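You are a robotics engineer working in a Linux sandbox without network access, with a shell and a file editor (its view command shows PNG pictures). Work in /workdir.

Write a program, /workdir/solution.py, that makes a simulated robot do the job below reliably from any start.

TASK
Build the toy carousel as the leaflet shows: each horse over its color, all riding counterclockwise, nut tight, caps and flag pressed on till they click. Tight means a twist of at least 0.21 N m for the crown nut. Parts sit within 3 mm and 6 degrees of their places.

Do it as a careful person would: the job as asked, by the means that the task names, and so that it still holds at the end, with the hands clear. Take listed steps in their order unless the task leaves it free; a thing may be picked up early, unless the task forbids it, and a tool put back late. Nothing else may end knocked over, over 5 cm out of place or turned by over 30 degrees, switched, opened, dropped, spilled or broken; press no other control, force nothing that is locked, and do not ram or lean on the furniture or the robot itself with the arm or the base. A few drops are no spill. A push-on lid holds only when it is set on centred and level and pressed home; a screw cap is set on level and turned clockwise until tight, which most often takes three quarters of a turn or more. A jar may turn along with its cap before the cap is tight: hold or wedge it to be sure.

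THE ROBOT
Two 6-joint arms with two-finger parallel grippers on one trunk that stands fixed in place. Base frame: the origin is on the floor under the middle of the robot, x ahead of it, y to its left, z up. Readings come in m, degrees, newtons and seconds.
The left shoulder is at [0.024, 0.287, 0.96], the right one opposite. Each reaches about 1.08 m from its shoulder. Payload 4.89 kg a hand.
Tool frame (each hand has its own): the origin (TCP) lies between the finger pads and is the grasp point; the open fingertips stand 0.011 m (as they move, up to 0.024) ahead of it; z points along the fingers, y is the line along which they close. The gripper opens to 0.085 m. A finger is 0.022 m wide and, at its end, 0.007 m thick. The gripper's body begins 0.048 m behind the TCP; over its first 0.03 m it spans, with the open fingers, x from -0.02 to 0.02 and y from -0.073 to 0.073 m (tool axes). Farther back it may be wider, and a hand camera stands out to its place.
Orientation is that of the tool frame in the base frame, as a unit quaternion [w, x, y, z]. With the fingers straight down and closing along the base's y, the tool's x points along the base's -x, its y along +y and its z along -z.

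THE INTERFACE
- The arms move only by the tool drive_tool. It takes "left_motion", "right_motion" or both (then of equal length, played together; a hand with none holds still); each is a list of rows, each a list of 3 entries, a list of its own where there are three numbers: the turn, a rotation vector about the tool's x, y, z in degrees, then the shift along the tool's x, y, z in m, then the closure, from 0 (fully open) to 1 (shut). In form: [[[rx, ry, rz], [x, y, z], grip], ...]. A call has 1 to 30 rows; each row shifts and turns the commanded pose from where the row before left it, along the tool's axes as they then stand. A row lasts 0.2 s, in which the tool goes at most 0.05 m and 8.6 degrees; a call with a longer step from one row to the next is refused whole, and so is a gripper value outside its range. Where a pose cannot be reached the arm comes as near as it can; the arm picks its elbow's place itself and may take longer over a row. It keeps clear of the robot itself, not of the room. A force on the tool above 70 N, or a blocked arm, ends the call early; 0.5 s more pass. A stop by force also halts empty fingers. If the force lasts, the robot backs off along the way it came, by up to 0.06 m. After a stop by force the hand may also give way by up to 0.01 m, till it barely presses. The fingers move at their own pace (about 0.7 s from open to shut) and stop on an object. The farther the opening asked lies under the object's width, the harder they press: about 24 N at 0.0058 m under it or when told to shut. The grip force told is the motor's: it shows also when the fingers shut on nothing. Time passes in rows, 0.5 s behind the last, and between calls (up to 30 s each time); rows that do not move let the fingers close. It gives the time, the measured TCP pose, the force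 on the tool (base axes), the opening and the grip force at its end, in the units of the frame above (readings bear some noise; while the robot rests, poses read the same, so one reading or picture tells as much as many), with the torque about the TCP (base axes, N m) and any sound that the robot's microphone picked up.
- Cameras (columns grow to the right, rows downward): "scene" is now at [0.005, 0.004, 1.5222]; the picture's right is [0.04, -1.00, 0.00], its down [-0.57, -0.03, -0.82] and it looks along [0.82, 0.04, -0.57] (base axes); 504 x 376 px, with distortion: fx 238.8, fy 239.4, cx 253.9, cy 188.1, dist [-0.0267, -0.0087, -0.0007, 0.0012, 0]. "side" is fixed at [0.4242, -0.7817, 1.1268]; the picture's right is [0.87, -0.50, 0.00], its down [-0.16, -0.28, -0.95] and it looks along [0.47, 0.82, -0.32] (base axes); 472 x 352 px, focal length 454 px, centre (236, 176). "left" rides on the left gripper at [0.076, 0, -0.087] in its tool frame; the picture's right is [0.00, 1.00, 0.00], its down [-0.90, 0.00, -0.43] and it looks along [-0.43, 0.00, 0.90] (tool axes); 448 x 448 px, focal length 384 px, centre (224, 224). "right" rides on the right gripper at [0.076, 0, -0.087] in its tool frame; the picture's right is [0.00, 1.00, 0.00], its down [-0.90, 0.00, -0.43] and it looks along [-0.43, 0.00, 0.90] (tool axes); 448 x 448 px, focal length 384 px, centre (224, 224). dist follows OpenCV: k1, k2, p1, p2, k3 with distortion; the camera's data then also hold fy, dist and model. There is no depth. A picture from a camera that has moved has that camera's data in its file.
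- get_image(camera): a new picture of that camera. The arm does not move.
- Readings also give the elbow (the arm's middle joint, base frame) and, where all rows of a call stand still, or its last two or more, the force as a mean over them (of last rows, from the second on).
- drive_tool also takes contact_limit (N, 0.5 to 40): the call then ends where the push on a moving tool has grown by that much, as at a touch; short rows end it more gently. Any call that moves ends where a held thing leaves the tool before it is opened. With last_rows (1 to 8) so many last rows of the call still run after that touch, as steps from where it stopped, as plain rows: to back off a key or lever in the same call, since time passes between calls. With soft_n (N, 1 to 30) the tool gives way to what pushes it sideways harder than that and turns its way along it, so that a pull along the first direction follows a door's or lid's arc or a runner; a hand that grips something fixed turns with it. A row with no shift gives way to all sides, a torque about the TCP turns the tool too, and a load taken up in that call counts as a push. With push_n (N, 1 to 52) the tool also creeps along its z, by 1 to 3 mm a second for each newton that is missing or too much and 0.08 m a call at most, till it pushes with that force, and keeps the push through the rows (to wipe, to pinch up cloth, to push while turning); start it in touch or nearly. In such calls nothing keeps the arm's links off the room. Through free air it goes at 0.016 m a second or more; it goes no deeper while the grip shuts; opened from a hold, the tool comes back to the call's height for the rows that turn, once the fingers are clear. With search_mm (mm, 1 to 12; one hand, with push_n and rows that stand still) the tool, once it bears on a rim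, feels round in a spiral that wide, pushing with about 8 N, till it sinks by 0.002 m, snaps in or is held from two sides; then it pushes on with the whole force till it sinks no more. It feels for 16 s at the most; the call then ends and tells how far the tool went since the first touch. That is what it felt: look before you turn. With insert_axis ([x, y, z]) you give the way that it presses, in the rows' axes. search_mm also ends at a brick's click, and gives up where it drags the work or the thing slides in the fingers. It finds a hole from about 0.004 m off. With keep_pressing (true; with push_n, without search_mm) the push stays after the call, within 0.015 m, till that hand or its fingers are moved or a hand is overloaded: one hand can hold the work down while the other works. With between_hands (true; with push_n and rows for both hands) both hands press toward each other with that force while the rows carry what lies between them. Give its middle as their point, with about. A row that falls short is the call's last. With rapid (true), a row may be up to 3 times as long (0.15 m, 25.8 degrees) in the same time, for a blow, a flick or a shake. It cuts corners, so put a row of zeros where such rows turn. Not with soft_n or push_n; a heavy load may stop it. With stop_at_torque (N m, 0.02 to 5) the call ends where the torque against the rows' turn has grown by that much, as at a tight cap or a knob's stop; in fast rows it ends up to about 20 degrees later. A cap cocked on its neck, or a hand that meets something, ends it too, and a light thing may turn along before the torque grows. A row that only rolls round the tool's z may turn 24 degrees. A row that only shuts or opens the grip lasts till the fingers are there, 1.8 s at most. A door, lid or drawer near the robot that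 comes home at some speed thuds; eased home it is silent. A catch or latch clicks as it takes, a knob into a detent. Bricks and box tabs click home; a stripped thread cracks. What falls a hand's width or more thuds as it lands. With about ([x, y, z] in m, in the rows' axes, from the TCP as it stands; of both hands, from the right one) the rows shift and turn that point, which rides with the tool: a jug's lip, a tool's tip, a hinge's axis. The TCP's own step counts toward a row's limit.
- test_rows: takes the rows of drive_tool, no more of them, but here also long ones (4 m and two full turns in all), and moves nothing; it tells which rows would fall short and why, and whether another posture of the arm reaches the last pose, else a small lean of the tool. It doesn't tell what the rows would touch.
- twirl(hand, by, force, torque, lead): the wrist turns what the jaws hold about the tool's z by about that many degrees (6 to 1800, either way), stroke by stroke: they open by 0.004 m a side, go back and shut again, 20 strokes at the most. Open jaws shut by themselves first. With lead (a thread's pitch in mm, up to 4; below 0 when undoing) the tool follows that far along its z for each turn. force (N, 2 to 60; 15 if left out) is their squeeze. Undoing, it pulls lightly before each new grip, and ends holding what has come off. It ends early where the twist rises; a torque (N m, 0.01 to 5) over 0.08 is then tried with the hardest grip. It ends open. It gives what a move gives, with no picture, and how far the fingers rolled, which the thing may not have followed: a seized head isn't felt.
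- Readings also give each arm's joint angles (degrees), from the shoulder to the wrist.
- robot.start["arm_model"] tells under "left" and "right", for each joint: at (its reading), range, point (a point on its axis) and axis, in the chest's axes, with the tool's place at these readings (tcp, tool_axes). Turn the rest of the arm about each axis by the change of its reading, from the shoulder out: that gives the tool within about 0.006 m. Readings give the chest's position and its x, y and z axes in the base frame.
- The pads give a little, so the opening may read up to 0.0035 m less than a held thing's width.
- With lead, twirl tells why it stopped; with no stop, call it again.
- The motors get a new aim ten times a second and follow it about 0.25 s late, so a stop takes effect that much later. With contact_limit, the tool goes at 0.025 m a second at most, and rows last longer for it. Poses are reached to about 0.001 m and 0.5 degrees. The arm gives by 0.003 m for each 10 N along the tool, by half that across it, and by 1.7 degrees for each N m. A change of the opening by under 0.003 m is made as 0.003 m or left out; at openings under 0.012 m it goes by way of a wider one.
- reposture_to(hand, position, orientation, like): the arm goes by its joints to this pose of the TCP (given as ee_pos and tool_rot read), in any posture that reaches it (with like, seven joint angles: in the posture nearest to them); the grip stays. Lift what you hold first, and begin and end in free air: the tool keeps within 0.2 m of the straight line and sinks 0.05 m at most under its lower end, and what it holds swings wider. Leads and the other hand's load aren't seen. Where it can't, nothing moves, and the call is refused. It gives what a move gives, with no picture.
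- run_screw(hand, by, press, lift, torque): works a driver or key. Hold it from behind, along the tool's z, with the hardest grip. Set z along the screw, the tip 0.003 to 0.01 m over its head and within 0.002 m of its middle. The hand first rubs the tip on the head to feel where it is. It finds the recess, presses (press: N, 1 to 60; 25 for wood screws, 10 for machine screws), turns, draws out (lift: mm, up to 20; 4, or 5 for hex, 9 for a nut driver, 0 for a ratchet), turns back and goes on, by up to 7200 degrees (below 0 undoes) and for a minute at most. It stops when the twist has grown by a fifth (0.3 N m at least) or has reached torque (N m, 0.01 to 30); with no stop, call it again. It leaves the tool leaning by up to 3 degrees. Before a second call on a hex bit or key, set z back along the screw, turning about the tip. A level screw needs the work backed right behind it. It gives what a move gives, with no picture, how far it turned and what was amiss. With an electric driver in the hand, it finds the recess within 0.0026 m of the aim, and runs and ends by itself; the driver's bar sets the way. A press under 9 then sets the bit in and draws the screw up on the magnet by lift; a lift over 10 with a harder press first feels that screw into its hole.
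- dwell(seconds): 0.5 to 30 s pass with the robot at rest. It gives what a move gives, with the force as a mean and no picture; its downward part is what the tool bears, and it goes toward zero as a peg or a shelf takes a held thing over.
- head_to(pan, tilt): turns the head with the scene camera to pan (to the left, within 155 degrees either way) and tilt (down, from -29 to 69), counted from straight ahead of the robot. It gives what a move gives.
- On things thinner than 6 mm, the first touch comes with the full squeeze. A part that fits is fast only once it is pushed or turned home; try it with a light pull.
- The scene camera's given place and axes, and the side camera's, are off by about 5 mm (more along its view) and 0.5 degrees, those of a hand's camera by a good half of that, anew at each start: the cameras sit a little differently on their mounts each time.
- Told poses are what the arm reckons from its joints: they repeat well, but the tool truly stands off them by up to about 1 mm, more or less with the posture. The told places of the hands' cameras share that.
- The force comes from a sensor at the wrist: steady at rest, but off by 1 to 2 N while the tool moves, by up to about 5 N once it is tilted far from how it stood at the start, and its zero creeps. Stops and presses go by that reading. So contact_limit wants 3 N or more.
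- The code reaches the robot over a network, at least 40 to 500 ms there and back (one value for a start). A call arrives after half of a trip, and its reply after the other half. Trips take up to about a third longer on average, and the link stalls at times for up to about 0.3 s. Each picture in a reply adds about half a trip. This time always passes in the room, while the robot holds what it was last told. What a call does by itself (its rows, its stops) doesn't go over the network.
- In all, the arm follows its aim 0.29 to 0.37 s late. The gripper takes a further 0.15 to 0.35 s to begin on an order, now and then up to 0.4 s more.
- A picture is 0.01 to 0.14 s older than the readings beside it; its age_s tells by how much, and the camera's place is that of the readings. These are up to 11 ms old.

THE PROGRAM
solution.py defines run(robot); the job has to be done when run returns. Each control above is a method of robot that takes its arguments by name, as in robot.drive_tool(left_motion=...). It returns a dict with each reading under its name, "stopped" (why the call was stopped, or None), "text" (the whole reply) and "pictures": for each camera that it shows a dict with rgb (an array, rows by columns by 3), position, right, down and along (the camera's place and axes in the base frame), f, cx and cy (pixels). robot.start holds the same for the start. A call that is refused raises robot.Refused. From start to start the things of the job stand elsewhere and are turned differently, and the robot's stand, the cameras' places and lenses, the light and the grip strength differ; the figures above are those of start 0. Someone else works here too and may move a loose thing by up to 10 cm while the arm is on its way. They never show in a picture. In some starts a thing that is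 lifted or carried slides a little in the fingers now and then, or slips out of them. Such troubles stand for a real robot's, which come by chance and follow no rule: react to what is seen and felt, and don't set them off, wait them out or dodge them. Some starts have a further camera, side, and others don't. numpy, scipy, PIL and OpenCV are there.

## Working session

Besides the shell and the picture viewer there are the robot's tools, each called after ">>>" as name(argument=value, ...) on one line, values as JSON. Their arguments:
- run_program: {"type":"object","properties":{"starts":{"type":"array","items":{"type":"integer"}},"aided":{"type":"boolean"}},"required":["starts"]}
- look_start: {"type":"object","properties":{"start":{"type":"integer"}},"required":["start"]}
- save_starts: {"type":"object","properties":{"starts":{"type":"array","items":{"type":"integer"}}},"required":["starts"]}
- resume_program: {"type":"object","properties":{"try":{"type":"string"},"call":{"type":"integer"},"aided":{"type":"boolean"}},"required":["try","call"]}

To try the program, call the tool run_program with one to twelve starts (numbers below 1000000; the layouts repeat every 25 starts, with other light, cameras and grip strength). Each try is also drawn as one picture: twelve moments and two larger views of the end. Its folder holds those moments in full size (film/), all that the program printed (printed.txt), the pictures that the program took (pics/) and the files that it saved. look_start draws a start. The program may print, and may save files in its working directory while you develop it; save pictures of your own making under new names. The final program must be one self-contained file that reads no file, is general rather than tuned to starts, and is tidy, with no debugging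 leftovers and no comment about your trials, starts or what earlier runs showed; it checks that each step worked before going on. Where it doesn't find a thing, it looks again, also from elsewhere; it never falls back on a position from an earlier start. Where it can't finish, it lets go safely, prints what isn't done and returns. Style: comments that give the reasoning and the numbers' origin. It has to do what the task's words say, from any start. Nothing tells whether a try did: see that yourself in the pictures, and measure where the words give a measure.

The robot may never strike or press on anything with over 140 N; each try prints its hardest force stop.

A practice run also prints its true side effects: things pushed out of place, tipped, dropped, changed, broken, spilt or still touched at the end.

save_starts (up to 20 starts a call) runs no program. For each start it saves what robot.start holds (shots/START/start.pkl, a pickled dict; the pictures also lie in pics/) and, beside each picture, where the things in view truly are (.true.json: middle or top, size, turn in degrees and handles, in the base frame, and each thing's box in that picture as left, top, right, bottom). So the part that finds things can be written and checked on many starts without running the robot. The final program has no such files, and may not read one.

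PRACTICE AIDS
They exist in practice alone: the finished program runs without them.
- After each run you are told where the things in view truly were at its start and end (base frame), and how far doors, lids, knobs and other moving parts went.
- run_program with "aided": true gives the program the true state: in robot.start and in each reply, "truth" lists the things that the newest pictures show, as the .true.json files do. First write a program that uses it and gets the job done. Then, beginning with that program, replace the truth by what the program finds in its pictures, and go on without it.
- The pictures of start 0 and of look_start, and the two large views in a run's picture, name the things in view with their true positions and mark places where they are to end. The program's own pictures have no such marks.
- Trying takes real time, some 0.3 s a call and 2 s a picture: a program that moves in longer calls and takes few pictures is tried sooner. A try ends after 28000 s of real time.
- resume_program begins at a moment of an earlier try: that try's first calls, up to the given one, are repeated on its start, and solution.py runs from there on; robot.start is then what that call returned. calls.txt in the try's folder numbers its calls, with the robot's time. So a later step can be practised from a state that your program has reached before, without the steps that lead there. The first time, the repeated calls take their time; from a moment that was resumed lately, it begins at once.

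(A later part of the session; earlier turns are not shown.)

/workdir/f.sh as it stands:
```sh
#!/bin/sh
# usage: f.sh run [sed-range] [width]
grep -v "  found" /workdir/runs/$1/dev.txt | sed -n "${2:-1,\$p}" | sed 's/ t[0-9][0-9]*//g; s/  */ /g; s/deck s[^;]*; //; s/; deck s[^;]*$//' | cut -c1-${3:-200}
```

```bash
cd /workdir; (cd tmp; OMP_NUM_THREADS=1 python chk.py 020); ./f.sh 020_start56 '3,$p' 260 | awk '/cap yellow/{f=1} f' | grep -v "down[0-9]\|push\|touch" | head -80
```

```text
020_start49 BAD nut:0/1 flag:0/1 col 1/-1/t0 | pol 1/-0/t0 | hor 1/-1/t0 y1 | cap 1/-0/t0 | can 0/0/t0 
020_start50 ok  col 1/-1/t0 | pol 1/-0/t1 | hor 1/-1/t1 y1 | cap 2/1/t1 | can 1/0/t0 | nut 0/0/t0 | fla 0/0/t0 y0 
020_start51 BAD cap:4/5 flag:0/1 col 0/-1/t0 | pol 1/-0/t0 | hor 1/-1/t0 y1 | cap 1/-0/t0 | can 0/0/t0 | nut 0/0/t0 
020_start52 BAD cap:3/5 col 0/-1/t0 | pol 1/-0/t0 | hor 1/-1/t0 y-1 | cap 1/-0/t0 | can 0/0/t0 | nut 0/0/t0 | fla 1/0/t0 y1 
020_start53 ok  col 1/-1/t0 | pol 1/-0/t0 | hor 1/-1/t0 y-1 | cap 1/-0/t0 | can 1/0/t0 | nut 0/0/t0 | fla 0/0/t0 y0 ['Trouble: the fingers missed the cap']
020_start54 BAD cap:3/5 col 1/-1/t0 | pol 2/-0/t0 | hor 2/-1/t0 y2 | cap 2/-0/t0 | can 1/0/t0 | nut 0/0/t0 | fla 0/0/t0 y1 ['Trouble: the pink horse slipped out of the fingers', 'Trouble: the green horse slipped out of the fingers']
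020_start55 BAD cap:3/5 col 0/-1/t0 | pol 1/-0/t2 | hor 1/-1/t2 y0 | cap 1/-0/t0 | can 1/0/t0 | nut 0/0/t0 | fla 1/0/t0 y0 
020_start56 BAD horse cap:3/5 col 0/-1/t0 | pol 1/-0/t2 | hor 3/-1/t2 y0 | cap 1/-0/t0 | can 0/0/t0 | nut 0/0/t0 | fla 0/0/t0 y1 ['Trouble: the fingers missed the canopy']
020_start58 BAD nut:0/1 flag:0/1 col 1/-1/t0 | pol 1/-0/t1 | hor 1/-1/t1 y3 | cap 2/1/t1 | can 1/0/t0 ['Trouble: the carousel is not where it was']
 517.9 PLAN cap yellow right cost 2.6 tilt 15/15 2.0s
 530.6 look#58 r c246 0.3s cap s1.00 h1.00 n52 d[ 0.4 0. -1.2] l0.0 E[49.7 7.4 -0.3]
 536.5 picked w16.8
 540.4 look#59 r c251 0.4s *cap@yellow s0.78 h0.70 n37 d[-0.5 -0.3 -0.3] l0.4 E[-209.5 161.9 143.2] ; pole@yellow s1.00 h1.00 n34 d[0.8 0.5 0.1] l1.8 E[-0.5 -0.8 -0.3]
 555.5 | 259 drive_tool heard: snap
 558.7 look#60 r c262 0.3s cap@yellow s1.00 h1.00 n57 d[ 0.9 1.1 -0. ] l0.8 E[-208.2 161.9 108.6]
 558.7 PLAN cap green right cost 5.0 tilt 22/23 1.6s
 566.7 look#61 r c266 0.3s cap s1.00 h1.00 n54 d[0.6 0.2 0. ] l0.0 E[-0.1 -0.6 -0.3]
 572.6 picked w16.8
 578.4 look#62 r c271 0.4s *cap@green s0.98 h0.52 n14 d[-0.2 -0.5 -0.2] l0.3 E[-0.1 0.5 -0.5] ; pole@green s0.99 h0.97 n66 d[ 0.1 1.2 -0.4] l0.2 E[ 0.5 0. -0.8]
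 592.0 | 278 drive_tool heard: snap
 595.1 look#63 r c281 0.3s cap@green s0.99 h1.00 n53 d[-0. 0.7 0.6] l0.7 E[-0.3 0.6 -0.3]
 595.1 PLAN cap blue right cost 3.6 tilt 22/22 1.0s
 603.1 look#64 r c285 0.1s cap s1.00 h1.00 n55 d[ 0.5 -0.8 0. ] l0.0 E[-45.7 -46.3 -0.3]
 609.0 picked w16.4
 612.4 look#65 r c290 0.4s *cap@blue s0.96 h0.70 n23 d[-0.3 -0.2 -0.3] l0.4 E[ -73.3 -116.6 34.1] ; pole@blue s0.82 h0.92 n44 d[-0.3 0. -0.2] l0.3 E[-0.9 -0.5 -0.4]
 627.4 | 298 drive_tool heard: snap
 630.6 look#66 r c301 0.3s cap@blue s0.96 h1.00 n57 d[1.1 0. 0.1] l0.6 E[ -72.9 -117.2 -1.3]
 630.6 PLAN cap white right cost 3.6 tilt 0/0 0.5s
 635.4 look#67 r c304 0.1s cap s1.00 h1.00 n54 d[0.3 0.1 0. ] l0.0 E[-0.3 0.2 -0.3]
 641.3 picked w16.8
 646.6 look#68 r c309 0.4s *cap@white s0.95 h0.67 n32 d[ 0.6 -0.2 -0.6] l1.3 E[ 0. -0.8 -0.3] ; pole@white s0.99 h0.92 n46 d[-2.6 -0.7 0.3] l2.8 E[-0.7 -0. -0. ]
 648.5 look#69 r c311 0.4s *cap@white s0.89 h0.67 n32 d[-0.1 0. 0.2] l0.1 E[-0.1 -1.2 -1.1] ; pole@white s0.96 h0.91 n43 d[ 0. -0.3 -0.2] l2.9 E[-0.7 -0.3 -0.2]
 663.8 | 319 drive_tool heard: snap
 667.0 look#70 r c322 0.3s cap@white s1.00 h1.00 n53 d[ 0.7 0.8 -0.1] l0.5 E[ 0.1 0. -0.3]
 667.0 PLAN cap pink right cost 7.5 tilt 45/45 0.1s
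 673.7 look#71 r c326 0.1s cap s1.00 h1.00 n61 d[ 1.7 -0.1 0. ] l0.0 E[ 0.8 0. -0.3]
 679.4 picked w16.8
 684.5 look#72 r c331 0.4s *cap@pink s0.90 h0.89 n33 d[ 0. -0.1 -0.6] l0.4 E[ 0.5 -0.1 -0.5] ; pole@pink s0.81 h0.89 n49 d[-0. -0.7 -0.4] l0.5 E[ 0.5 -0.3 -0.6]
 699.4 | 339 drive_tool heard: snap
 702.7 look#73 r c342 0.4s cap@pink s0.96 h1.00 n60 d[0.7 0.4 0.1] l0.5 E[ 0.1 0.3 -0.5]
 708.7 look#74 r c346 1.1s yellow horse s0.90 h0.98 n119 d[-0.7 -1.7 0. ] l0.7 E[ 0.1 -0.8 -0.2] y0 ; green horse s0.92 h0.94 n97 d[ 0.1 0.7 -0. ] l0.8 E[-0.3 0.2 -0.1] y1 ; blue horse s0.96 h0.99 n173 d[-0.2 0. -0. ] l0.2 E[-0.5 -0.3 -0.1] y-0 ; white horse s
 708.7 TRUE UP True
 708.7 PLAN canopy None left cost 0.4 tilt 8/8 0.2s
 721.5 look#75 l c350 0.3s deck s1.00 h0.92 n189 d[0.3 0.5 1.7] l0.0 E[0.1 0. 0.9] y-1
 725.9 look#76 l c353 0.1s canopy s1.00 h0.83 n132 d[-0.5 -0.2 0. ] l0.0 E[ 0. -0.5 0.3]
 734.1 PRINT Trouble: the fingers missed the canopy
 734.1 FIND canopy
 739.5 look#77 l c361 0.3s deck s1.00 h0.20 n47 d[-0.1 0.2 -0.3] l0.0 E[-0. 0.2 0.6] y-1
 750.8 PLAN canopy None left cost 0.4 tilt 7/8 0.3s
 758.8 look#81 l c369 0.3s deck s0.98 h0.91 n192 d[ 0.1 -0.5 0.4] l0.0 E[ 0.1 -0.3 1. ] y-0
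 763.4 look#82 l c372 0.1s canopy s1.00 h0.84 n132 d[0.6 0.2 0. ] l0.0 E[-0.1 -0.1 0.3]
 769.7 picked w28.4
 774.6 look#83 l c377 0.3s *canopy s0.89 h0.41 n53 d[-0.2 0. -0.2] l0.2 E[ 0.7 -0.7 0.6] 
 792.2 wiggle h 6.4 F [ 5.3 -4.8 -2.6]
 797.3 look#84 l c386 0.2s canopy s0.88 h0.83 n117 d[ 0.3 -0.2 -0.6] l0.0 E[ 0.4 -0.5 0.2]
 797.3 PLAN nut None left cost 4.0 tilt 8/8 0.4s
 804.1 look#85 l c390 0.1s nut s0.99 h1.00 n80 d[-0.1 0.1 0. ] l0.0
 810.0 picked w27.2
 814.2 look#86 l c395 0.3s *nut s0.98 h0.75 n76 d[-0.6 0.1 0.1] l0.5 ; canopy s0.86 h0.79 n106 d[-0. 0.2 -0.1] l0.0 E[ 0.4 -0.3 0.1]
 814.2 rod [-0.2 0.2 0. ]
 825.7 look#87 l c401 0.3s canopy s0.88 h0.79 n107 d[ 0. -0. 0.] l0.0 E[ 0.4 -0.3 0.1] ; nut s0.98 h1.00 n78 d[-0.1 -0. 1.3] l0.0
 825.7 TIGHTEN nut
 837.2 look#88 r c405 0.3s canopy s0.94 h0.85 n108 d[-0.4 -0.1 -0.9] l0.0 E[ 0.1 -0.5 -0.8] ; nut s0.97 h1.00 n76 d[-0.6 -0. -0.3] l0.0
 837.2 rod [0. 0. 0.]
 894.6 | 408 twirl fingers rolled: 720.0 / strokes: 6
 897.0 look#89 r c411 0.3s canopy s0.94 h0.84 n103 d[ 0.3 0. -0.1] l0.0 E[ 0.4 -0.5 -0.9] ; nut s0.94 h1.00 n72 d[ 0.2 0. -0.2] l0.0
 897.0 TIGHTEN nut
 898.9 look#90 r c413 0.3s canopy s0.92 h0.84 n108 d[-0.2 -0.3 -0.2] l0.0 E[ 0.2 -0.8 -1.2] ; nut s0.96 h1.00 n75 d[-0.1 -0.3 -0.3] l0.0
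 898.9 rod [0. 0. 0.]
 955.8 | 416 twirl fingers rolled: 720.0 / strokes: 6
 958.1 look#91 r c419 0.3s canopy s0.93 h0.85 n108 d[-0.2 0.2 -0.1] l0.0 E[-0. -0.5 -1.2] ; nut s0.99 h1.00 n69 d[-0.2 0.4 -1.8] l0.0
 958.1 TIGHTEN nut
 960.1 look#92 r c421 0.3s canopy s0.90 h0.83 n106 d[ 0.1 -0.4 0.1] l0.0 E[ 0. -0.9 -1.2] ; nut s0.93 h1.00 n72 d[ 0.1 -0.3 -0.2] l0.0
 960.1 rod [0. 0. 0.]
1016.5 | 424 twirl fingers rolled: 720.0 / strokes: 6
1018.8 look#93 r c427 0.3s canopy s0.90 h0.83 n105 d[ 0.1 0.3 -0.2] l0.0 E[ 0.1 -0.6 -1.3] ; nut s0.93 h1.00 n69 d[ 0.3 0.2 -0.1] l0.0
1018.8 TIGHTEN nut
1020.8 look#94 r c429 0.3s canopy s0.93 h0.84 n107 d[ 0. -0.1 0.2] l0.0 E[ 0.2 -0.7 -1.1] ; nut s0.94 h1.00 n70 d[-0.1 -0.1 0.4] l0.0
1020.8 rod [0. 0. 0.]
1038.6 | 432 twirl fingers rolled: 19.0 / strokes: 2 / stopped: the twist at the wrist rose to the torque asked for
1040.9 look#95 r c435 0.3s canopy s0.91 h0.84 n107 d[-0.1 -0. -0. ] l0.0 E[ 0.1 -0.7 -1.1] ; nut s0.96 h1.00 n69 d[-0.1 0.1 0. ] l0.0
1040.9 PLAN flag None left cost 12.8 relay tilt 52/37 4.9s
1057.0 look#96 l c439 0.2s canopy s0.00 h0.00 n0 d[0. 0. 1.2] l0.0 E[ 0.1 -0.7 0.1] ; flag s0.99 h1.00 n148 d[-0.7 0.6 1.9] l89.7
1063.0 picked w18.4
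1063.0 PUT DOWN flag [654.4 -5.9 742.1]
1069.2 look#97 l c444 0.2s *flag s0.93 h0.85 n113 d[-0.5 -0. 0.2] l0.7 ; canopy s0.00 h0.00 n0 d[0. 0. 0.] l0.0 E[ 0.1 -0.7 0.1]
1077.0 PLAN flag None right cost 1.4 tilt 0/0 0.4s
1087.7 look#98 r c452 0.2s flag s0.99 h1.00 n121 d[ 0.1 -0.7 -1.2] l0.5
1093.5 picked w20.0
```

```bash
cd /workdir; cat src/b_shapes.py
```

```text
# ---------------------------------------------------------------------------------------
# The kit. All figures here are millimetres, measured on the parts with the hand cameras.
# A part's frame has its origin under the middle of its bore and z up along the bore.
# ---------------------------------------------------------------------------------------

class Turned:
    """A solid of revolution. Each (r, z, colour) starts a stretch of its outline, which
    runs outward along the bottom, up the side and inward along the top."""

    def __init__(self, outline, at=(0, 0, 0)):
        self.rz = np.array([p[:2] for p in outline], float) * MM
        self.colours = [p[2] for p in outline[:-1]]
        self.at = np.array(at, float) * MM

    def hits(self, eye, rays):
        """For each ray from eye: how far it goes to each stretch (inf where it misses)."""
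        eye = eye - self.at
        (r0, z0), (dr, dz) = self.rz[:-1].T, np.diff(self.rz, axis=0).T
        flat, climb = rays[:, :2], rays[:, 2:]
        a, b, c = (flat ** 2).sum(1)[:, None], (flat @ eye[:2])[:, None], eye[:2] @ eye[:2]
        # On a cone's face, dz * radius equals u + v * distance: a quadratic.
        u, v = r0 * dz + dr * (eye[2] - z0), dr * climb
        root = dz ** 2 * (b * b - a * c) + a * u * u - 2 * b * u * v + c * v * v
        far = np.full(root.shape, np.inf)
        with np.errstate(all='ignore'):
            for sign in (1, -1):
                t = (u * v - dz ** 2 * b + sign * dz * np.sqrt(root)) / (dz ** 2 * a - v * v)
                r, z = np.sqrt(a * t * t + 2 * b * t + c) - r0, eye[2] + t * climb - z0
                along = (r * dr + z * dz) / (dr ** 2 + dz ** 2)
                on = (t > 0) & (along >= 0) & (along <= 1) & (abs(r * dz - z * dr) < 1e-9)
                far = np.where(on & (t < far), t, far)
        return far

    def edges(self, eye, spacing):
        """Points on the lines that may show as edges from eye, with their directions."""
        eye = eye - self.at
        step = np.diff(self.rz, axis=0)
        out = unit(step[:, ::-1] * (1, -1))
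        reach, toward = norm(eye[:2]), np.arctan2(eye[1], eye[0])
        points, directions = [], []
        for i, (r, z) in enumerate(self.rz):
            if r == 0:
                continue
            count = int(np.clip(2 * np.pi * r / spacing, 12, 120))
            a = np.arange(count) * 2 * np.pi / count
            sides = [k for k in (i - 1, i) if 0 <= k < len(step)]
            faces = [out[k, 0] * (reach * np.cos(a - toward) - r) + out[k, 1] * (eye[2] - z) > 0
                     for k in sides]
            plain = len(sides) == 2 and self.colours[i - 1] == self.colours[i]
            a = a[faces[0] ^ faces[1] if plain else faces[0] | faces[-1]]
            points.append(np.c_[r * np.cos(a), r * np.sin(a), z + 0 * a])
            directions.append(np.c_[-np.sin(a), np.cos(a), 0 * a])
        for (r, z), (dr, dz), (nr, nz) in zip(self.rz, step, out):
            cosine = (r * nr - nz * (eye[2] - z)) / (nr * reach) if nr > 0.01 else 2
            if abs(cosine) < 1:
                count = int(np.hypot(dr, dz) / spacing) + 1
                s = (np.arange(count)[:, None] + 0.5) / count
                for a in (toward + np.arccos(cosine), toward - np.arccos(cosine)):
                    way = np.array([dr * np.cos(a), dr * np.sin(a), dz])
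                    points.append((r * np.cos(a), r * np.sin(a), z) + s * way)
                    directions.append(unit(way) + 0 * s)
        return np.vstack(points) + self.at, np.vstack(directions)

    def corners(self):
        a = np.radians(np.arange(0, 360, 22.5))
        return np.vstack([np.c_[r * np.cos(a), r * np.sin(a), z + 0 * a]
                          for r, z in self.rz if r > 0]) + self.at


class Plate:
    """An outline in x and z, drawn out between two values of y."""

    def __init__(self, outline, y, colour):
        self.xz = np.array(outline, float) * MM
        self.y = np.array(y, float) * MM
        self.colours = [colour]

    def hits(self, eye, rays):
        start, step = self.xz - eye[::2], np.roll(self.xz, -1, 0) - self.xz
        x, y, z = rays.T[:, :, None]
        with np.errstate(all='ignore'):
            # Seen along y, a ray crosses the outline at t. Between the two faces it is
            # inside after an odd number of crossings (counted from its far end).
            across = x * step[:, 1] - z * step[:, 0]
            t = (start[:, 0] * step[:, 1] - start[:, 1] * step[:, 0]) / across
            along = (start[:, 0] * z - start[:, 1] * x) / across
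            first, last = np.sort((self.y - eye[1]) / y, axis=1).T[:, :, None]
            first = np.maximum(first, 0)
            crossed = (along >= 0) & (along < 1) & (t > first)
            far = np.where(crossed, t, np.inf).min(1, keepdims=True)
            far = np.where(crossed.sum(1, keepdims=True) % 2, first, far)
        return np.where(far < last, far, np.inf)

    def edges(self, eye, spacing):
        front, back = self.corners().reshape(2, -1, 3)
        starts = np.vstack([front, back, front])
        steps = np.vstack([np.roll(front, -1, 0), np.roll(back, -1, 0), back]) - starts
        counts = (norm(steps) / spacing).astype(int) + 1
        line = np.repeat(np.arange(len(steps)), counts)
        s = np.concatenate([(np.arange(n) + 0.5) / n for n in counts])
        return starts[line] + s[:, None] * steps[line], unit(steps)[line]

    def corners(self):
        return np.vstack([np.insert(self.xz, 1, y, axis=1) for y in self.y])


def box(x, y, z, colour):
    return Plate([(x[0], z[0]), (x[1], z[0]), (x[1], z[1]), (x[0], z[1])], y, colour)


class Shape:
    """Solids for the cameras, and balls that cover them for keeping clear. The heart is the
    height of the patch of colour that it is found by, if that isn't at its middle."""

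    def __init__(self, solids, balls=None, is_round=False, heart=None):
        self.solids, self.is_round = solids, is_round
        self.balls = None if balls is None else np.vstack(balls) * MM
        self.corners = np.vstack([s.corners() for s in solids])
        self.middle = (self.corners.min(0) + self.corners.max(0)) / 2
        self.heart = self.middle if heart is None else heart * MM * UP
        self.radius = norm(self.corners - self.middle).max() * 1.03
        self.height = self.corners[:, 2].max()
        self.colours = [c for s in solids for c in s.colours]


def ring_of_balls(r, z, radius, count):
    a = np.arange(count) * 2 * np.pi / count
    return np.c_[r * np.cos(a), r * np.sin(a), z + 0 * a, radius + 0 * a]


# The discs in their order round the deck, counterclockwise from the deck's -y.
COLOURS = ('pink', 'blue', 'yellow', 'green', 'white')
SEATS = {c: spin(72 * k - 90) @ shift(72 * MM) for k, c in enumerate(COLOURS)}
RACK_HOLES = [shift(48 * MM * k, 0, 5 * MM) for k in range(-2, 3)]
DECK_TOP = 30 * MM
ROD_OUTLINE = [(3.75, 189, 'gold'), (2.9, 189, 'gold'), (2.9, 204, 'gold'), (2.1, 206, 'gold'),
               (0, 206, None)]

# The leaflet's steps in their order. For each kind of part: the height of its seat, how far
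# above the seat it first meets its pin or hole, and how far above it stops when it is only
# set on (caps and flag are then pressed home, the nut is screwed down).
STEPS = {
    'column': (30, 176, 0),
    'pole': (10, 20, 0),
    'horse': (44, 54.5, 0),
    'cap': (109, 9.5, 2),
    'canopy': (124, 71, 0),
    'nut': (179.4, 26.6, 7.5),
    'flag': (196.3, 9.7, 2),
}


def seat_of(kind, disc):
    """A part's place in the deck's frame, over a disc or (None) on the rod. A quarter turn
    from the outward direction makes a horse ride counterclockwise."""
    return shift(z=STEPS[kind][0] * MM) @ (SEATS[disc] @ spin(90) if disc else shift())


DECK = Shape(
    [Turned([(105.6, 0, 'red'), (105.6, 8, 'red'), (103.6, 10, 'red'), (100, 10, 'wood'),
             (100, 28.3, 'wood'), (98.2, 30, 'wood'), (3.75, 30, 'gold'), *ROD_OUTLINE])]
    + [Turned([(18.9, 0, c), (4.05, 0, 'dark'), (0, 0, None)], SEATS[c][:3, 3] / MM + 30.2 * UP)
       for c in COLOURS],
    [ring_of_balls(90, 16, 16, 24)], is_round=True, heart=28)
ROD_END = Shape([Turned([(3.75, 165, 'gold'), *ROD_OUTLINE])], is_round=True)
RACK = Shape(
    [box((-115, 115), (-22, 22), (0, 23.8), 'wood')]
    + [Turned([(4.85, 0, 'dark'), (0, 0, None)], (48 * k, 0, 23.9)) for k in range(-2, 3)],
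    [chain((-104, y, 12), (104, y, 12), 12, 15) for y in (-11, 11)])
COLUMN = Shape(
    [Turned([(0, 0, 'dark'), (4.4, 0, 'cream'), (18.3, 0, 'cream'), (19.1, 0.8, 'cream'),
             (19.1, 8, 'red'), (19.1, 17, 'cream'), (19.1, 48, 'red'), (19.1, 57, 'cream'),
             (19.1, 88, 'red'), (19.1, 97, 'cream'), (19.1, 104.2, 'cream'),
             (18.3, 105, 'cream'), (4.4, 105, 'dark'), (0, 105, None)])],
    [chain((0, 0, 19), (0, 0, 86), 19, 6)], is_round=True)
POLE = Shape(
    [Turned([(0, 0, 'gold'), (3.8, 0, 'gold'), (3.8, 41, 'gold'), (7.15, 41, 'gold'),
             (7.15, 53.2, 'gold'), (3.8, 53.2, 'gold'), (3.8, 104.4, 'gold'),
             (2.5, 108.5, 'gold'), (0, 108.5, None)])],
    [chain((0, 0, 4), (0, 0, 105), 4, 18), chain((0, 0, 45), (0, 0, 49), 7.2, 2)],
    is_round=True)
CAP = Shape(
    [Turned([(0, 0, 'dark'), (4, 0, 'red'), (8.6, 0, 'red'), (8.85, 12, 'red'),
             (8.35, 13.8, 'red'), (6.4, 15.7, 'red'), (3.75, 16.5, 'red'), (0, 16.5, None)])],
    [[(0, 0, 8.3, 8.9)]], is_round=True)
CANOPY = Shape(
    [Turned([(104.4, 0, 'stripes'), (104.4, 13.4, 'stripes'), (60, 25.6, 'stripes'),
             (14.85, 41.4, 'blue'), (14.85, 55.4, 'blue'), (4.4, 55.4, 'dark'), (0, 55.4, None)])],
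    [ring_of_balls(97, 8, 8, 40), ring_of_balls(60, 14, 12, 16), [(0, 0, 41, 15)]],
    is_round=True, heart=50)
NUT = Shape(
    [Turned([(0, 0, 'dark'), (4.05, 0, 'gold'), (10, 0, 'gold'), (10, 2.5, 'gold'),
             (13.5, 2.5, 'gold'), (13.5, 12.6, 'gold'), (4.05, 12.6, 'dark'), (0, 12.6, None)])],
    [ring_of_balls(7.5, 6.3, 6.3, 8)], is_round=True)
FLAG = Shape(
    [Turned([(0, 0, 'dark'), (3.1, 0, 'blue'), (9.5, 0, 'blue'), (9.5, 12.7, 'blue'),
             (8.3, 14.8, 'blue'), (5.3, 16.6, 'blue'), (1.05, 16.6, 'gold'),
             (1.05, 43.3, 'gold'), (0, 43.3, None)]),
     Plate([(0.5, 27.3), (25.8, 34.8), (0.5, 41.7)], (-0.4, 0.4), 'gold')],
    [[(0, 0, 8.5, 9.5)], chain((0, 0, 20), (0, 0, 42), 2, 7), chain((4, 0, 31), (24, 0, 35), 2, 5),
     chain((4, 0, 39), (18, 0, 36), 2, 4)], heart=9)


def horse_shape(colour):
    """The horse looks along its x axis."""
    body = [(-28.6, 0), (-20.2, 0), (-16.9, 12), (-10.9, 20), (11.3, 20), (16.3, 11.8), (18.5, 0),
            (26.8, 0), (24.8, 15.3), (26.7, 32.3), (24.5, 43.3), (26.4, 45.2), (34.8, 42.5),
            (37.1, 46.3), (37.5, 48.8), (25.1, 59.6), (22.2, 65.3), (19.2, 59.3), (13.1, 53.1),
            (8.4, 39.3), (-17.9, 39.3), (-20.7, 38.4), (-26.2, 32.4), (-24.4, 15.7)]
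    tail = [(-24.1, 35.6), (-31, 36.1), (-33.7, 34.3), (-36.5, 26.4), (-33.8, 15), (-29.7, 28.5)]
    mane = [(8.6, 41.3), (6.8, 43.4), (10, 54.2), (15.2, 60.8), (19.6, 60.7), (12.8, 53.4)]
    return Shape(
        [Plate(body, (-7.85, 7.85), colour), Plate(tail, (-3.45, 3.45), 'brown'),
         Plate(mane, (-3.45, 3.45), 'brown'), box((-9.9, 8.1), (-8, 8), (26.5, 38.8), 'gold'),
         Turned([(4.7, 0, 'dark'), (0, 0, None)], (0, 0, 39.4))],
        [chain((-28, 0, 30), (20, 0, 32), 8, 7), chain((16, 0, 50), (22, 0, 60), 8, 2),
         [(31, 0, 49, 8)], chain((-23, 0, 8), (-19, 0, 19), 8, 2),
         chain((22, 0, 8), (19, 0, 19), 8, 2)])


class Part:
    """One thing on the table, with what is known of it."""

    def __init__(self, kind, shape, colour, name=None):
        self.kind, self.shape, self.colour, self.name = kind, shape, colour, name or kind
        self.pose = None        # where it was last seen
        self.lost = True        # it isn't there, or hasn't been seen yet
        self.fallen = False     # it may lie in any way
        self.on = None          # the rack or the deck, if that carries it
        self.disc = None        # the colour that it stands over, or is on its way to
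        self.fast = False       # it has clicked, or is tight
        self.clicks = 0         # how many clicks had been heard before it was put on
        self.tries = 0          # how often it was pressed or turned since then
        self.nudges = 0         # how often it was pushed free, or set right

    def middle(self):
        return put(self.pose, self.shape.middle[None])[0]

    def posts(self, T=None):
        """Upright cylinders (x, y, top, radius), standing on the table, that cover it."""
        T = self.pose if T is None else T
        if self.shape.is_round and is_upright(T):
            rz = self.shape.solids[0].rz
            rz = np.vstack([np.linspace(a, b, 2 + int(min(abs(b - a)) / (2 * MM)))
                            for a, b in zip(rz, rz[1:])])
            rz = np.unique(rz, axis=0)
            rz = rz[(rz[:, None] <= rz).all(2).sum(1) == 1]
            return np.c_[put(T, rz[:, 1:] * UP), rz[:, 0]]
        balls = self.shape.balls
        return np.c_[put(T, balls[:, :3]) + balls[:, 3:] * UP, balls[:, 3]]


def make_kit():
    """All parts, the big ones first: once found, they aren't mistaken for smaller ones."""
    return ([Part('deck', DECK, 'wood'), Part('canopy', CANOPY, 'blue'), Part('rack', RACK, 'wood'),
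             Part('column', COLUMN, 'cream')]
            + [Part('horse', horse_shape(c), c, c + ' horse') for c in COLOURS]
            + [Part('pole', POLE, 'gold') for _ in COLOURS]
            + [Part('flag', FLAG, 'blue'), Part('nut', NUT, 'gold')]
            + [Part('cap', CAP, 'red') for _ in COLOURS])


def trace(start, rays, bodies):
    """The colour that each ray meets first on the bodies, given as (shape, pose), and how far
    it goes till then."""
    colour, distance = np.full(len(rays), '', 'U8'), np.full(len(rays), np.inf)
    for shape, T in bodies:
        eye, local = (start - T[:3, 3]) @ T[:3, :3], rays @ T[:3, :3]
        to_middle = shape.middle - eye
        near = np.flatnonzero(to_middle @ to_middle - (local @ to_middle) ** 2 < shape.radius ** 2)
        if len(near):
            far = np.hstack([solid.hits(eye, local[near]) for solid in shape.solids])
            nearer = far.min(1) < distance[near]
            near, far = near[nearer], far[nearer]
            distance[near], colour[near] = far.min(1), np.array(shape.colours)[far.argmin(1)]
    return colour, distance


def clearance(centres, radii, posts):
    """The least gap between a set of balls (... x n x 3) and the posts. As the posts reach
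    down to the table, what is clear in one pose is also clear anywhere straight above it."""
    gap = np.full(centres.shape[:-1], 0.1)
    for x, y, top, radius in posts:
        above = centres[..., 2] - top
        near = above < radii + 0.03
        aside = np.hypot(centres[..., 0][near] - x, centres[..., 1][near] - y) - radius
        above = above[near]
        away = np.where(above > 0, np.hypot(np.maximum(aside, 0), above), aside)
        gap[near] = np.minimum(gap[near], away)
    return (gap - radii).min(-1)
```

```bash
cd /workdir; ./f.sh 020_start54 '3,$p' 240 | awk '/PLAN pink horse/{f=1} f' | head -50; echo; ./f.sh 020_start58 '3,$p' 240 | grep -n -B3 -A8 "not where" | head -40; grep LOST runs/020_start58/dev.txt | cut -c1-300; cat tmp/show.py; cat tmp/dat.py
```

```text
 416.3 PLAN pink horse pink right cost 2.2 tilt 23/23 1.7s
 426.1 look#45 r c182 0.5s pink horse s0.99 h1.00 n202 d[0.2 0.8 0. ] l0.0 E[ 0.3 0.7 -0.3] y-0
 433.1 picked w15.9
 437.6 look#46 r c187 1.0s *pink horse s0.35 h1.00 n137 d[0. 0. 0.] l0.4 E[ 1.3 4. 18.8] y0 ; pole@pink s0.49 h1.00 n73 d[-0.3 -0.7 0.5] l0.6 E[-0.6 -0.1 -0.3]
 443.6 down4 touch h 63.2 xy-entry [ 0.5 -1.3] xy-seat [-0.1 -1.9] F [-0.1 -0.2 1.5]
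 448.2 PRINT Trouble: the pink horse slipped out of the fingers
 452.7 FIND pink horse
 458.7 look#47 r c198 0.3s canopy s0.80 h0.68 n25 d[0.2 2.9 0. ] l0.0 E[-0.5 2.6 -1.2]
 479.1 PLAN green horse green right cost 6.2 relay tilt 0/0 9.1s
 515.4 look#51 r c207 0.2s green horse s0.95 h1.00 n356 d[-0.1 -0.8 0. ] l0.0 E[-0.4 -0.2 -0.3] y-0
 520.6 down5 free h -53.9 xy-entry [ 39.5 -468.6] xy-seat [ 38.8 -469.1] F [-0.8 -0.4 0.2]
 522.3 picked w15.9
 522.3 PUT DOWN green horse [659.8 -90.5 739.1]
 524.9 | 211 drive_tool stopped in row 8 (right hand): the held thing left the tool; the commanded pose is now the measured one
 524.9 PRINT Trouble: the green horse slipped out of the fingers
 529.4 FIND green horse
 535.5 look#52 r c217 0.1s 
 554.3 PLAN green horse green right cost 18.9 relay tilt 0/0 6.5s
 589.3 look#56 r c226 0.3s green horse s0.94 h1.00 n286 d[-0. 0.2 0. ] l90.1 E[ 0.2 0.1 -0.5] y0
 594.5 down5 free h -68.2 xy-entry [ 68.2 -432.4] xy-seat [ 67.6 -432.9] F [-0.2 -0.2 0.7]
 596.9 picked w62.1
 596.9 PUT DOWN green horse [630.8 -75.4 747.1]
 601.3 look#57 r c231 0.8s *green horse s0.96 h1.00 n266 d[-1. 1.4 0.2] l90.5 E[ 0.5 0.2 -1.1] y1 
 607.4 down4 touch h -35.8 xy-entry [-142.2 -70.7] xy-seat [-142.8 -71.2] F [-0.3 -0.6 0.3]
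 610.8 FIND green horse
 617.1 look#58 r c239 0.4s canopy s0.17 h0.54 n7 d[0. 0. 0.] l0.0 E[-0.5 2.6 -1.2]
 635.1 PLAN green horse green right cost 16.8 relay tilt 53/38 6.4s
 670.3 look#62 r c248 0.4s green horse s0.92 h0.92 n258 d[-0.1 -0.2 0. ] l90.1 E[-0.3 -0.1 -0.7] y1
 675.7 down5 free h -21.3 xy-entry [-140.6 -69.9] xy-seat [-141.2 -70.5] F [ 1. -0.6 -0.2]
 678.0 picked w62.1
 678.0 PUT DOWN green horse [660.2 -89.6 739.1]
 684.4 PRINT Trouble: the green horse slipped out of the fingers
 688.6 FIND green horse
 695.5 look#63 r c258 0.3s deck s1.00 h0.88 n165 d[-0.1 0.4 -0. ] l0.0 E[-1. 0.2 -1.1] y1
 713.3 PLAN green horse green right cost 17.1 relay tilt 53/38 5.7s
 748.2 look#67 r c267 0.4s green horse s0.91 h0.91 n249 d[-0.5 -0.1 0. ] l90.3 E[-0.5 -0.4 -0.9] y0
 753.6 down5 free h -37.1 xy-entry [-114.3 -80.8] xy-seat [-115. -81.3] F [ 1.1 -0.5 0.5]
 755.7 picked w61.6
 755.7 PUT DOWN green horse [660.3 -89.6 739.1]
 762.0 PRINT Trouble: the green horse slipped out of the fingers
 766.6 FIND green horse
 773.9 look#68 r c277 0.3s deck s1.00 h0.86 n165 d[-0.1 -0.1 -0.1] l0.0 E[-1. 0.1 -1.1] y0
 791.7 PLAN green horse green right cost 17.2 relay tilt 45/45 5.9s
 826.0 look#72 r c286 0.4s green horse s0.90 h0.92 n282 d[-0.2 -0.1 0. ] l90.3 E[-0.5 -0.1 -0.7] y0
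 831.4 down5 free h -38.3 xy-entry [-99.6 -83.3] xy-seat [-100.3 -83.8] F [ 0.6 -0.8 0.6]
 833.6 picked w61.3
 833.6 PUT DOWN green horse [660.2 -89.5 739.8]
 840.2 look#73 r c291 1.0s *green horse s0.42 h0.97 n254 d[0. 0. 0.] l0.2 E[ 0. 0.5 -2. ] y1 
 846.3 down4 touch h -42.4 xy-entry [-112.7 -85.1] xy-seat [-113.4 -85.6] F [-3.3 -0.9 3. ]
 849.7 PLAN green horse green left cost 2.5 tilt 22/23 0.4s

59- 407.7 look#45 r c175 0.8s white horse s0.91 h1.00 n370 d[-0. 1.1 -1.2] l0.0 E[0.1 1.1 0.1] y0
60- 414.8 picked w16.0
61- 420.6 look#46 r c180 0.7s *white horse s0.87 h0.80 n316 d[ 0.5 0.1 -0.2] l0.5 E[-0. 0.5 -1. ] y-0
62: 420.6 PRINT Trouble: the carousel is not where it was
63- 420.6 PUT DOWN white horse [659.5 -70.2 739.4]
64- 426.5 look#47 r c182 0.3s *white horse s0.87 h0.79 n313 d[-0.4 -0.1 0.2] l0.3 E[-0. -0.1 -1. ] y0
65- 431.9 touch z 784.0 F [ 1.4 -0.7 2. ]
66- 435.2 FIND deck
67- 446.6 look#48 l c190 0.9s 
68- 446.6 FIND white horse
69- 458.3 look#49 r c194 0.3s deck s1.00 h0.83 n185 d[-0.3 0.6 -1.4] l0.0 E[-0.9 -0.2 -0.7] y0
70- 475.8 PLAN white horse white right cost 1.8 tilt 22/23 0.3s
 407.7   look#45 r c175 0.8s deck s0.45 h0.97 n93 d[ 0.   0.  -1.2] l0.0 E[-0.4 -0.5 -0.7] t0 y0 LOST ; white horse s0.91 h1.00 n370 d[-0.   1.1 -1.2] l0.0 E[0.1 1.1 0.1] t0 y0
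"""python show.py run n n n ..."""
from dat import *
S=states(sys.argv[1]); ns=[int(a) for a in sys.argv[2:]]
montage([restore(S[n])[3].rgb for n in ns],min(len(ns),3))
import pickle,sys,types,glob,time
sys.path.insert(0,'/workdir/tmp'); import lay
import numpy as np,cv2
SRC=sorted(glob.glob('/workdir/src/[a-y]_*.py'))
open('/workdir/tmp/all_src.py','w').write(''.join(open(f).read() for f in SRC))
exec(compile(open('/workdir/tmp/all_src.py').read(),'/workdir/tmp/all_src.py','exec'))
np.set_printoptions(precision=2,suppress=True,linewidth=170)
def load(s,run='009'):
    L=pickle.load(open(f'/workdir/runs/{run}_start{s}/log.pkl','rb'))
    eyes={h:Eye() for h in('left','right')}
    for e in L:
        p=e['pic']; p['rgb']=cv2.imdecode(p['png'],1)[:,:,::-1]; e['view']=v=View(p,eyes[e['arm']],e['width']); v.eye.note(e['tool'],v.told)
    for h in eyes:
        eyes[h].learn_table([e for e in L if e['arm']==h][1]['view'].rgb)
    return L,eyes
def montage(ims,cols,out='/workdir/tmp/a.png',scale=1,rot=True):
    ims=[np.clip(i,0,255).astype(np.uint8) for i in ims]; ims=[np.dstack([i]*3) if i.ndim==2 else i for i in ims]
    ims=[cv2.resize(i[::-1,::-1,::-1] if rot else i[:,:,::-1],None,fx=scale,fy=scale,interpolation=cv2.INTER_AREA if scale<1 else cv2.INTER_CUBIC) for i in ims]
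    while len(ims)%cols: ims.append(np.zeros_like(ims[0]))
    cv2.imwrite(out,np.vstack([np.hstack(ims[i:i+cols]) for i in range(0,len(ims),cols)]))
RGB=dict(table=(150,190,150),white=(255,255,255),wood=(190,140,80),yellow=(255,230,0),red=(220,0,0),pink=(255,120,200),blue=(0,60,255),green=(0,130,0),dark=(40,40,40))
def labelled(v):
    return v.odds@np.array([RGB[c] for c in PALETTE],float)+(1-v.odds.sum(-1))[...,None]*(0,255,255)
def drawn(v,shape,T,others=(),size=400,pad=14):
    o=Outline(v,shape,T,list(others),2.5); c=v.project(put(T,shape.corners)); lo,hi=np.maximum(c.min(0),0)-pad,np.minimum(c.max(0),447)+pad; m=(lo+hi)/2; k=size/(hi-lo).max()
    A=np.array([[k,0,size/2-k*m[0]],[0,k,size/2-k*m[1]]]); im=cv2.warpAffine(v.rgb,A,(size,size),flags=cv2.INTER_CUBIC).clip(0,255).astype(np.uint8)
    for p,f,w in zip(o.expected,o.found,o.clear):
        p=(p*k+A[:,2]); f=f*k+A[:,2]; good=w>0.5 and norm(p-f)<1.5*k
        cv2.circle(im,tuple((p*16).astype(int)),20,(0,255,255) if good else (255,0,255),-1,cv2.LINE_AA,4)
    return im
def states(run):
    f=open(glob.glob(f'/workdir/runs/*{run}')[-1]+'/states.pkl','rb'); S={}
    while True:
        try: s=pickle.load(f)
        except Exception: return S
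        S[s['n']]=s
def restore(s):
    """-> world, lookout, arm, view as they were before that look"""
    r=lay.robot(0); w=Planner(r); lo=Lookout(r,w); arm=w.arms[s['arm']=='right']; arm.eye.__dict__.update(s['eye']); w.table=s['table']
    for p,d in zip(w.parts,s['parts']):
        p.__dict__.update(d); p.on=None if d['on'] is None else w.parts[d['on']]
    if s['load'] is not None: arm.load=w.parts[s['load']]; arm.grasp=s['grasp']
    p=dict(s['pic']); p['rgb']=cv2.imdecode(p['png'],1)[:,:,::-1]; v=View(p,arm.eye,s['width']); arm.aim=v.tool; lo.snap=lambda arm:v
    return w,lo,arm,v
```

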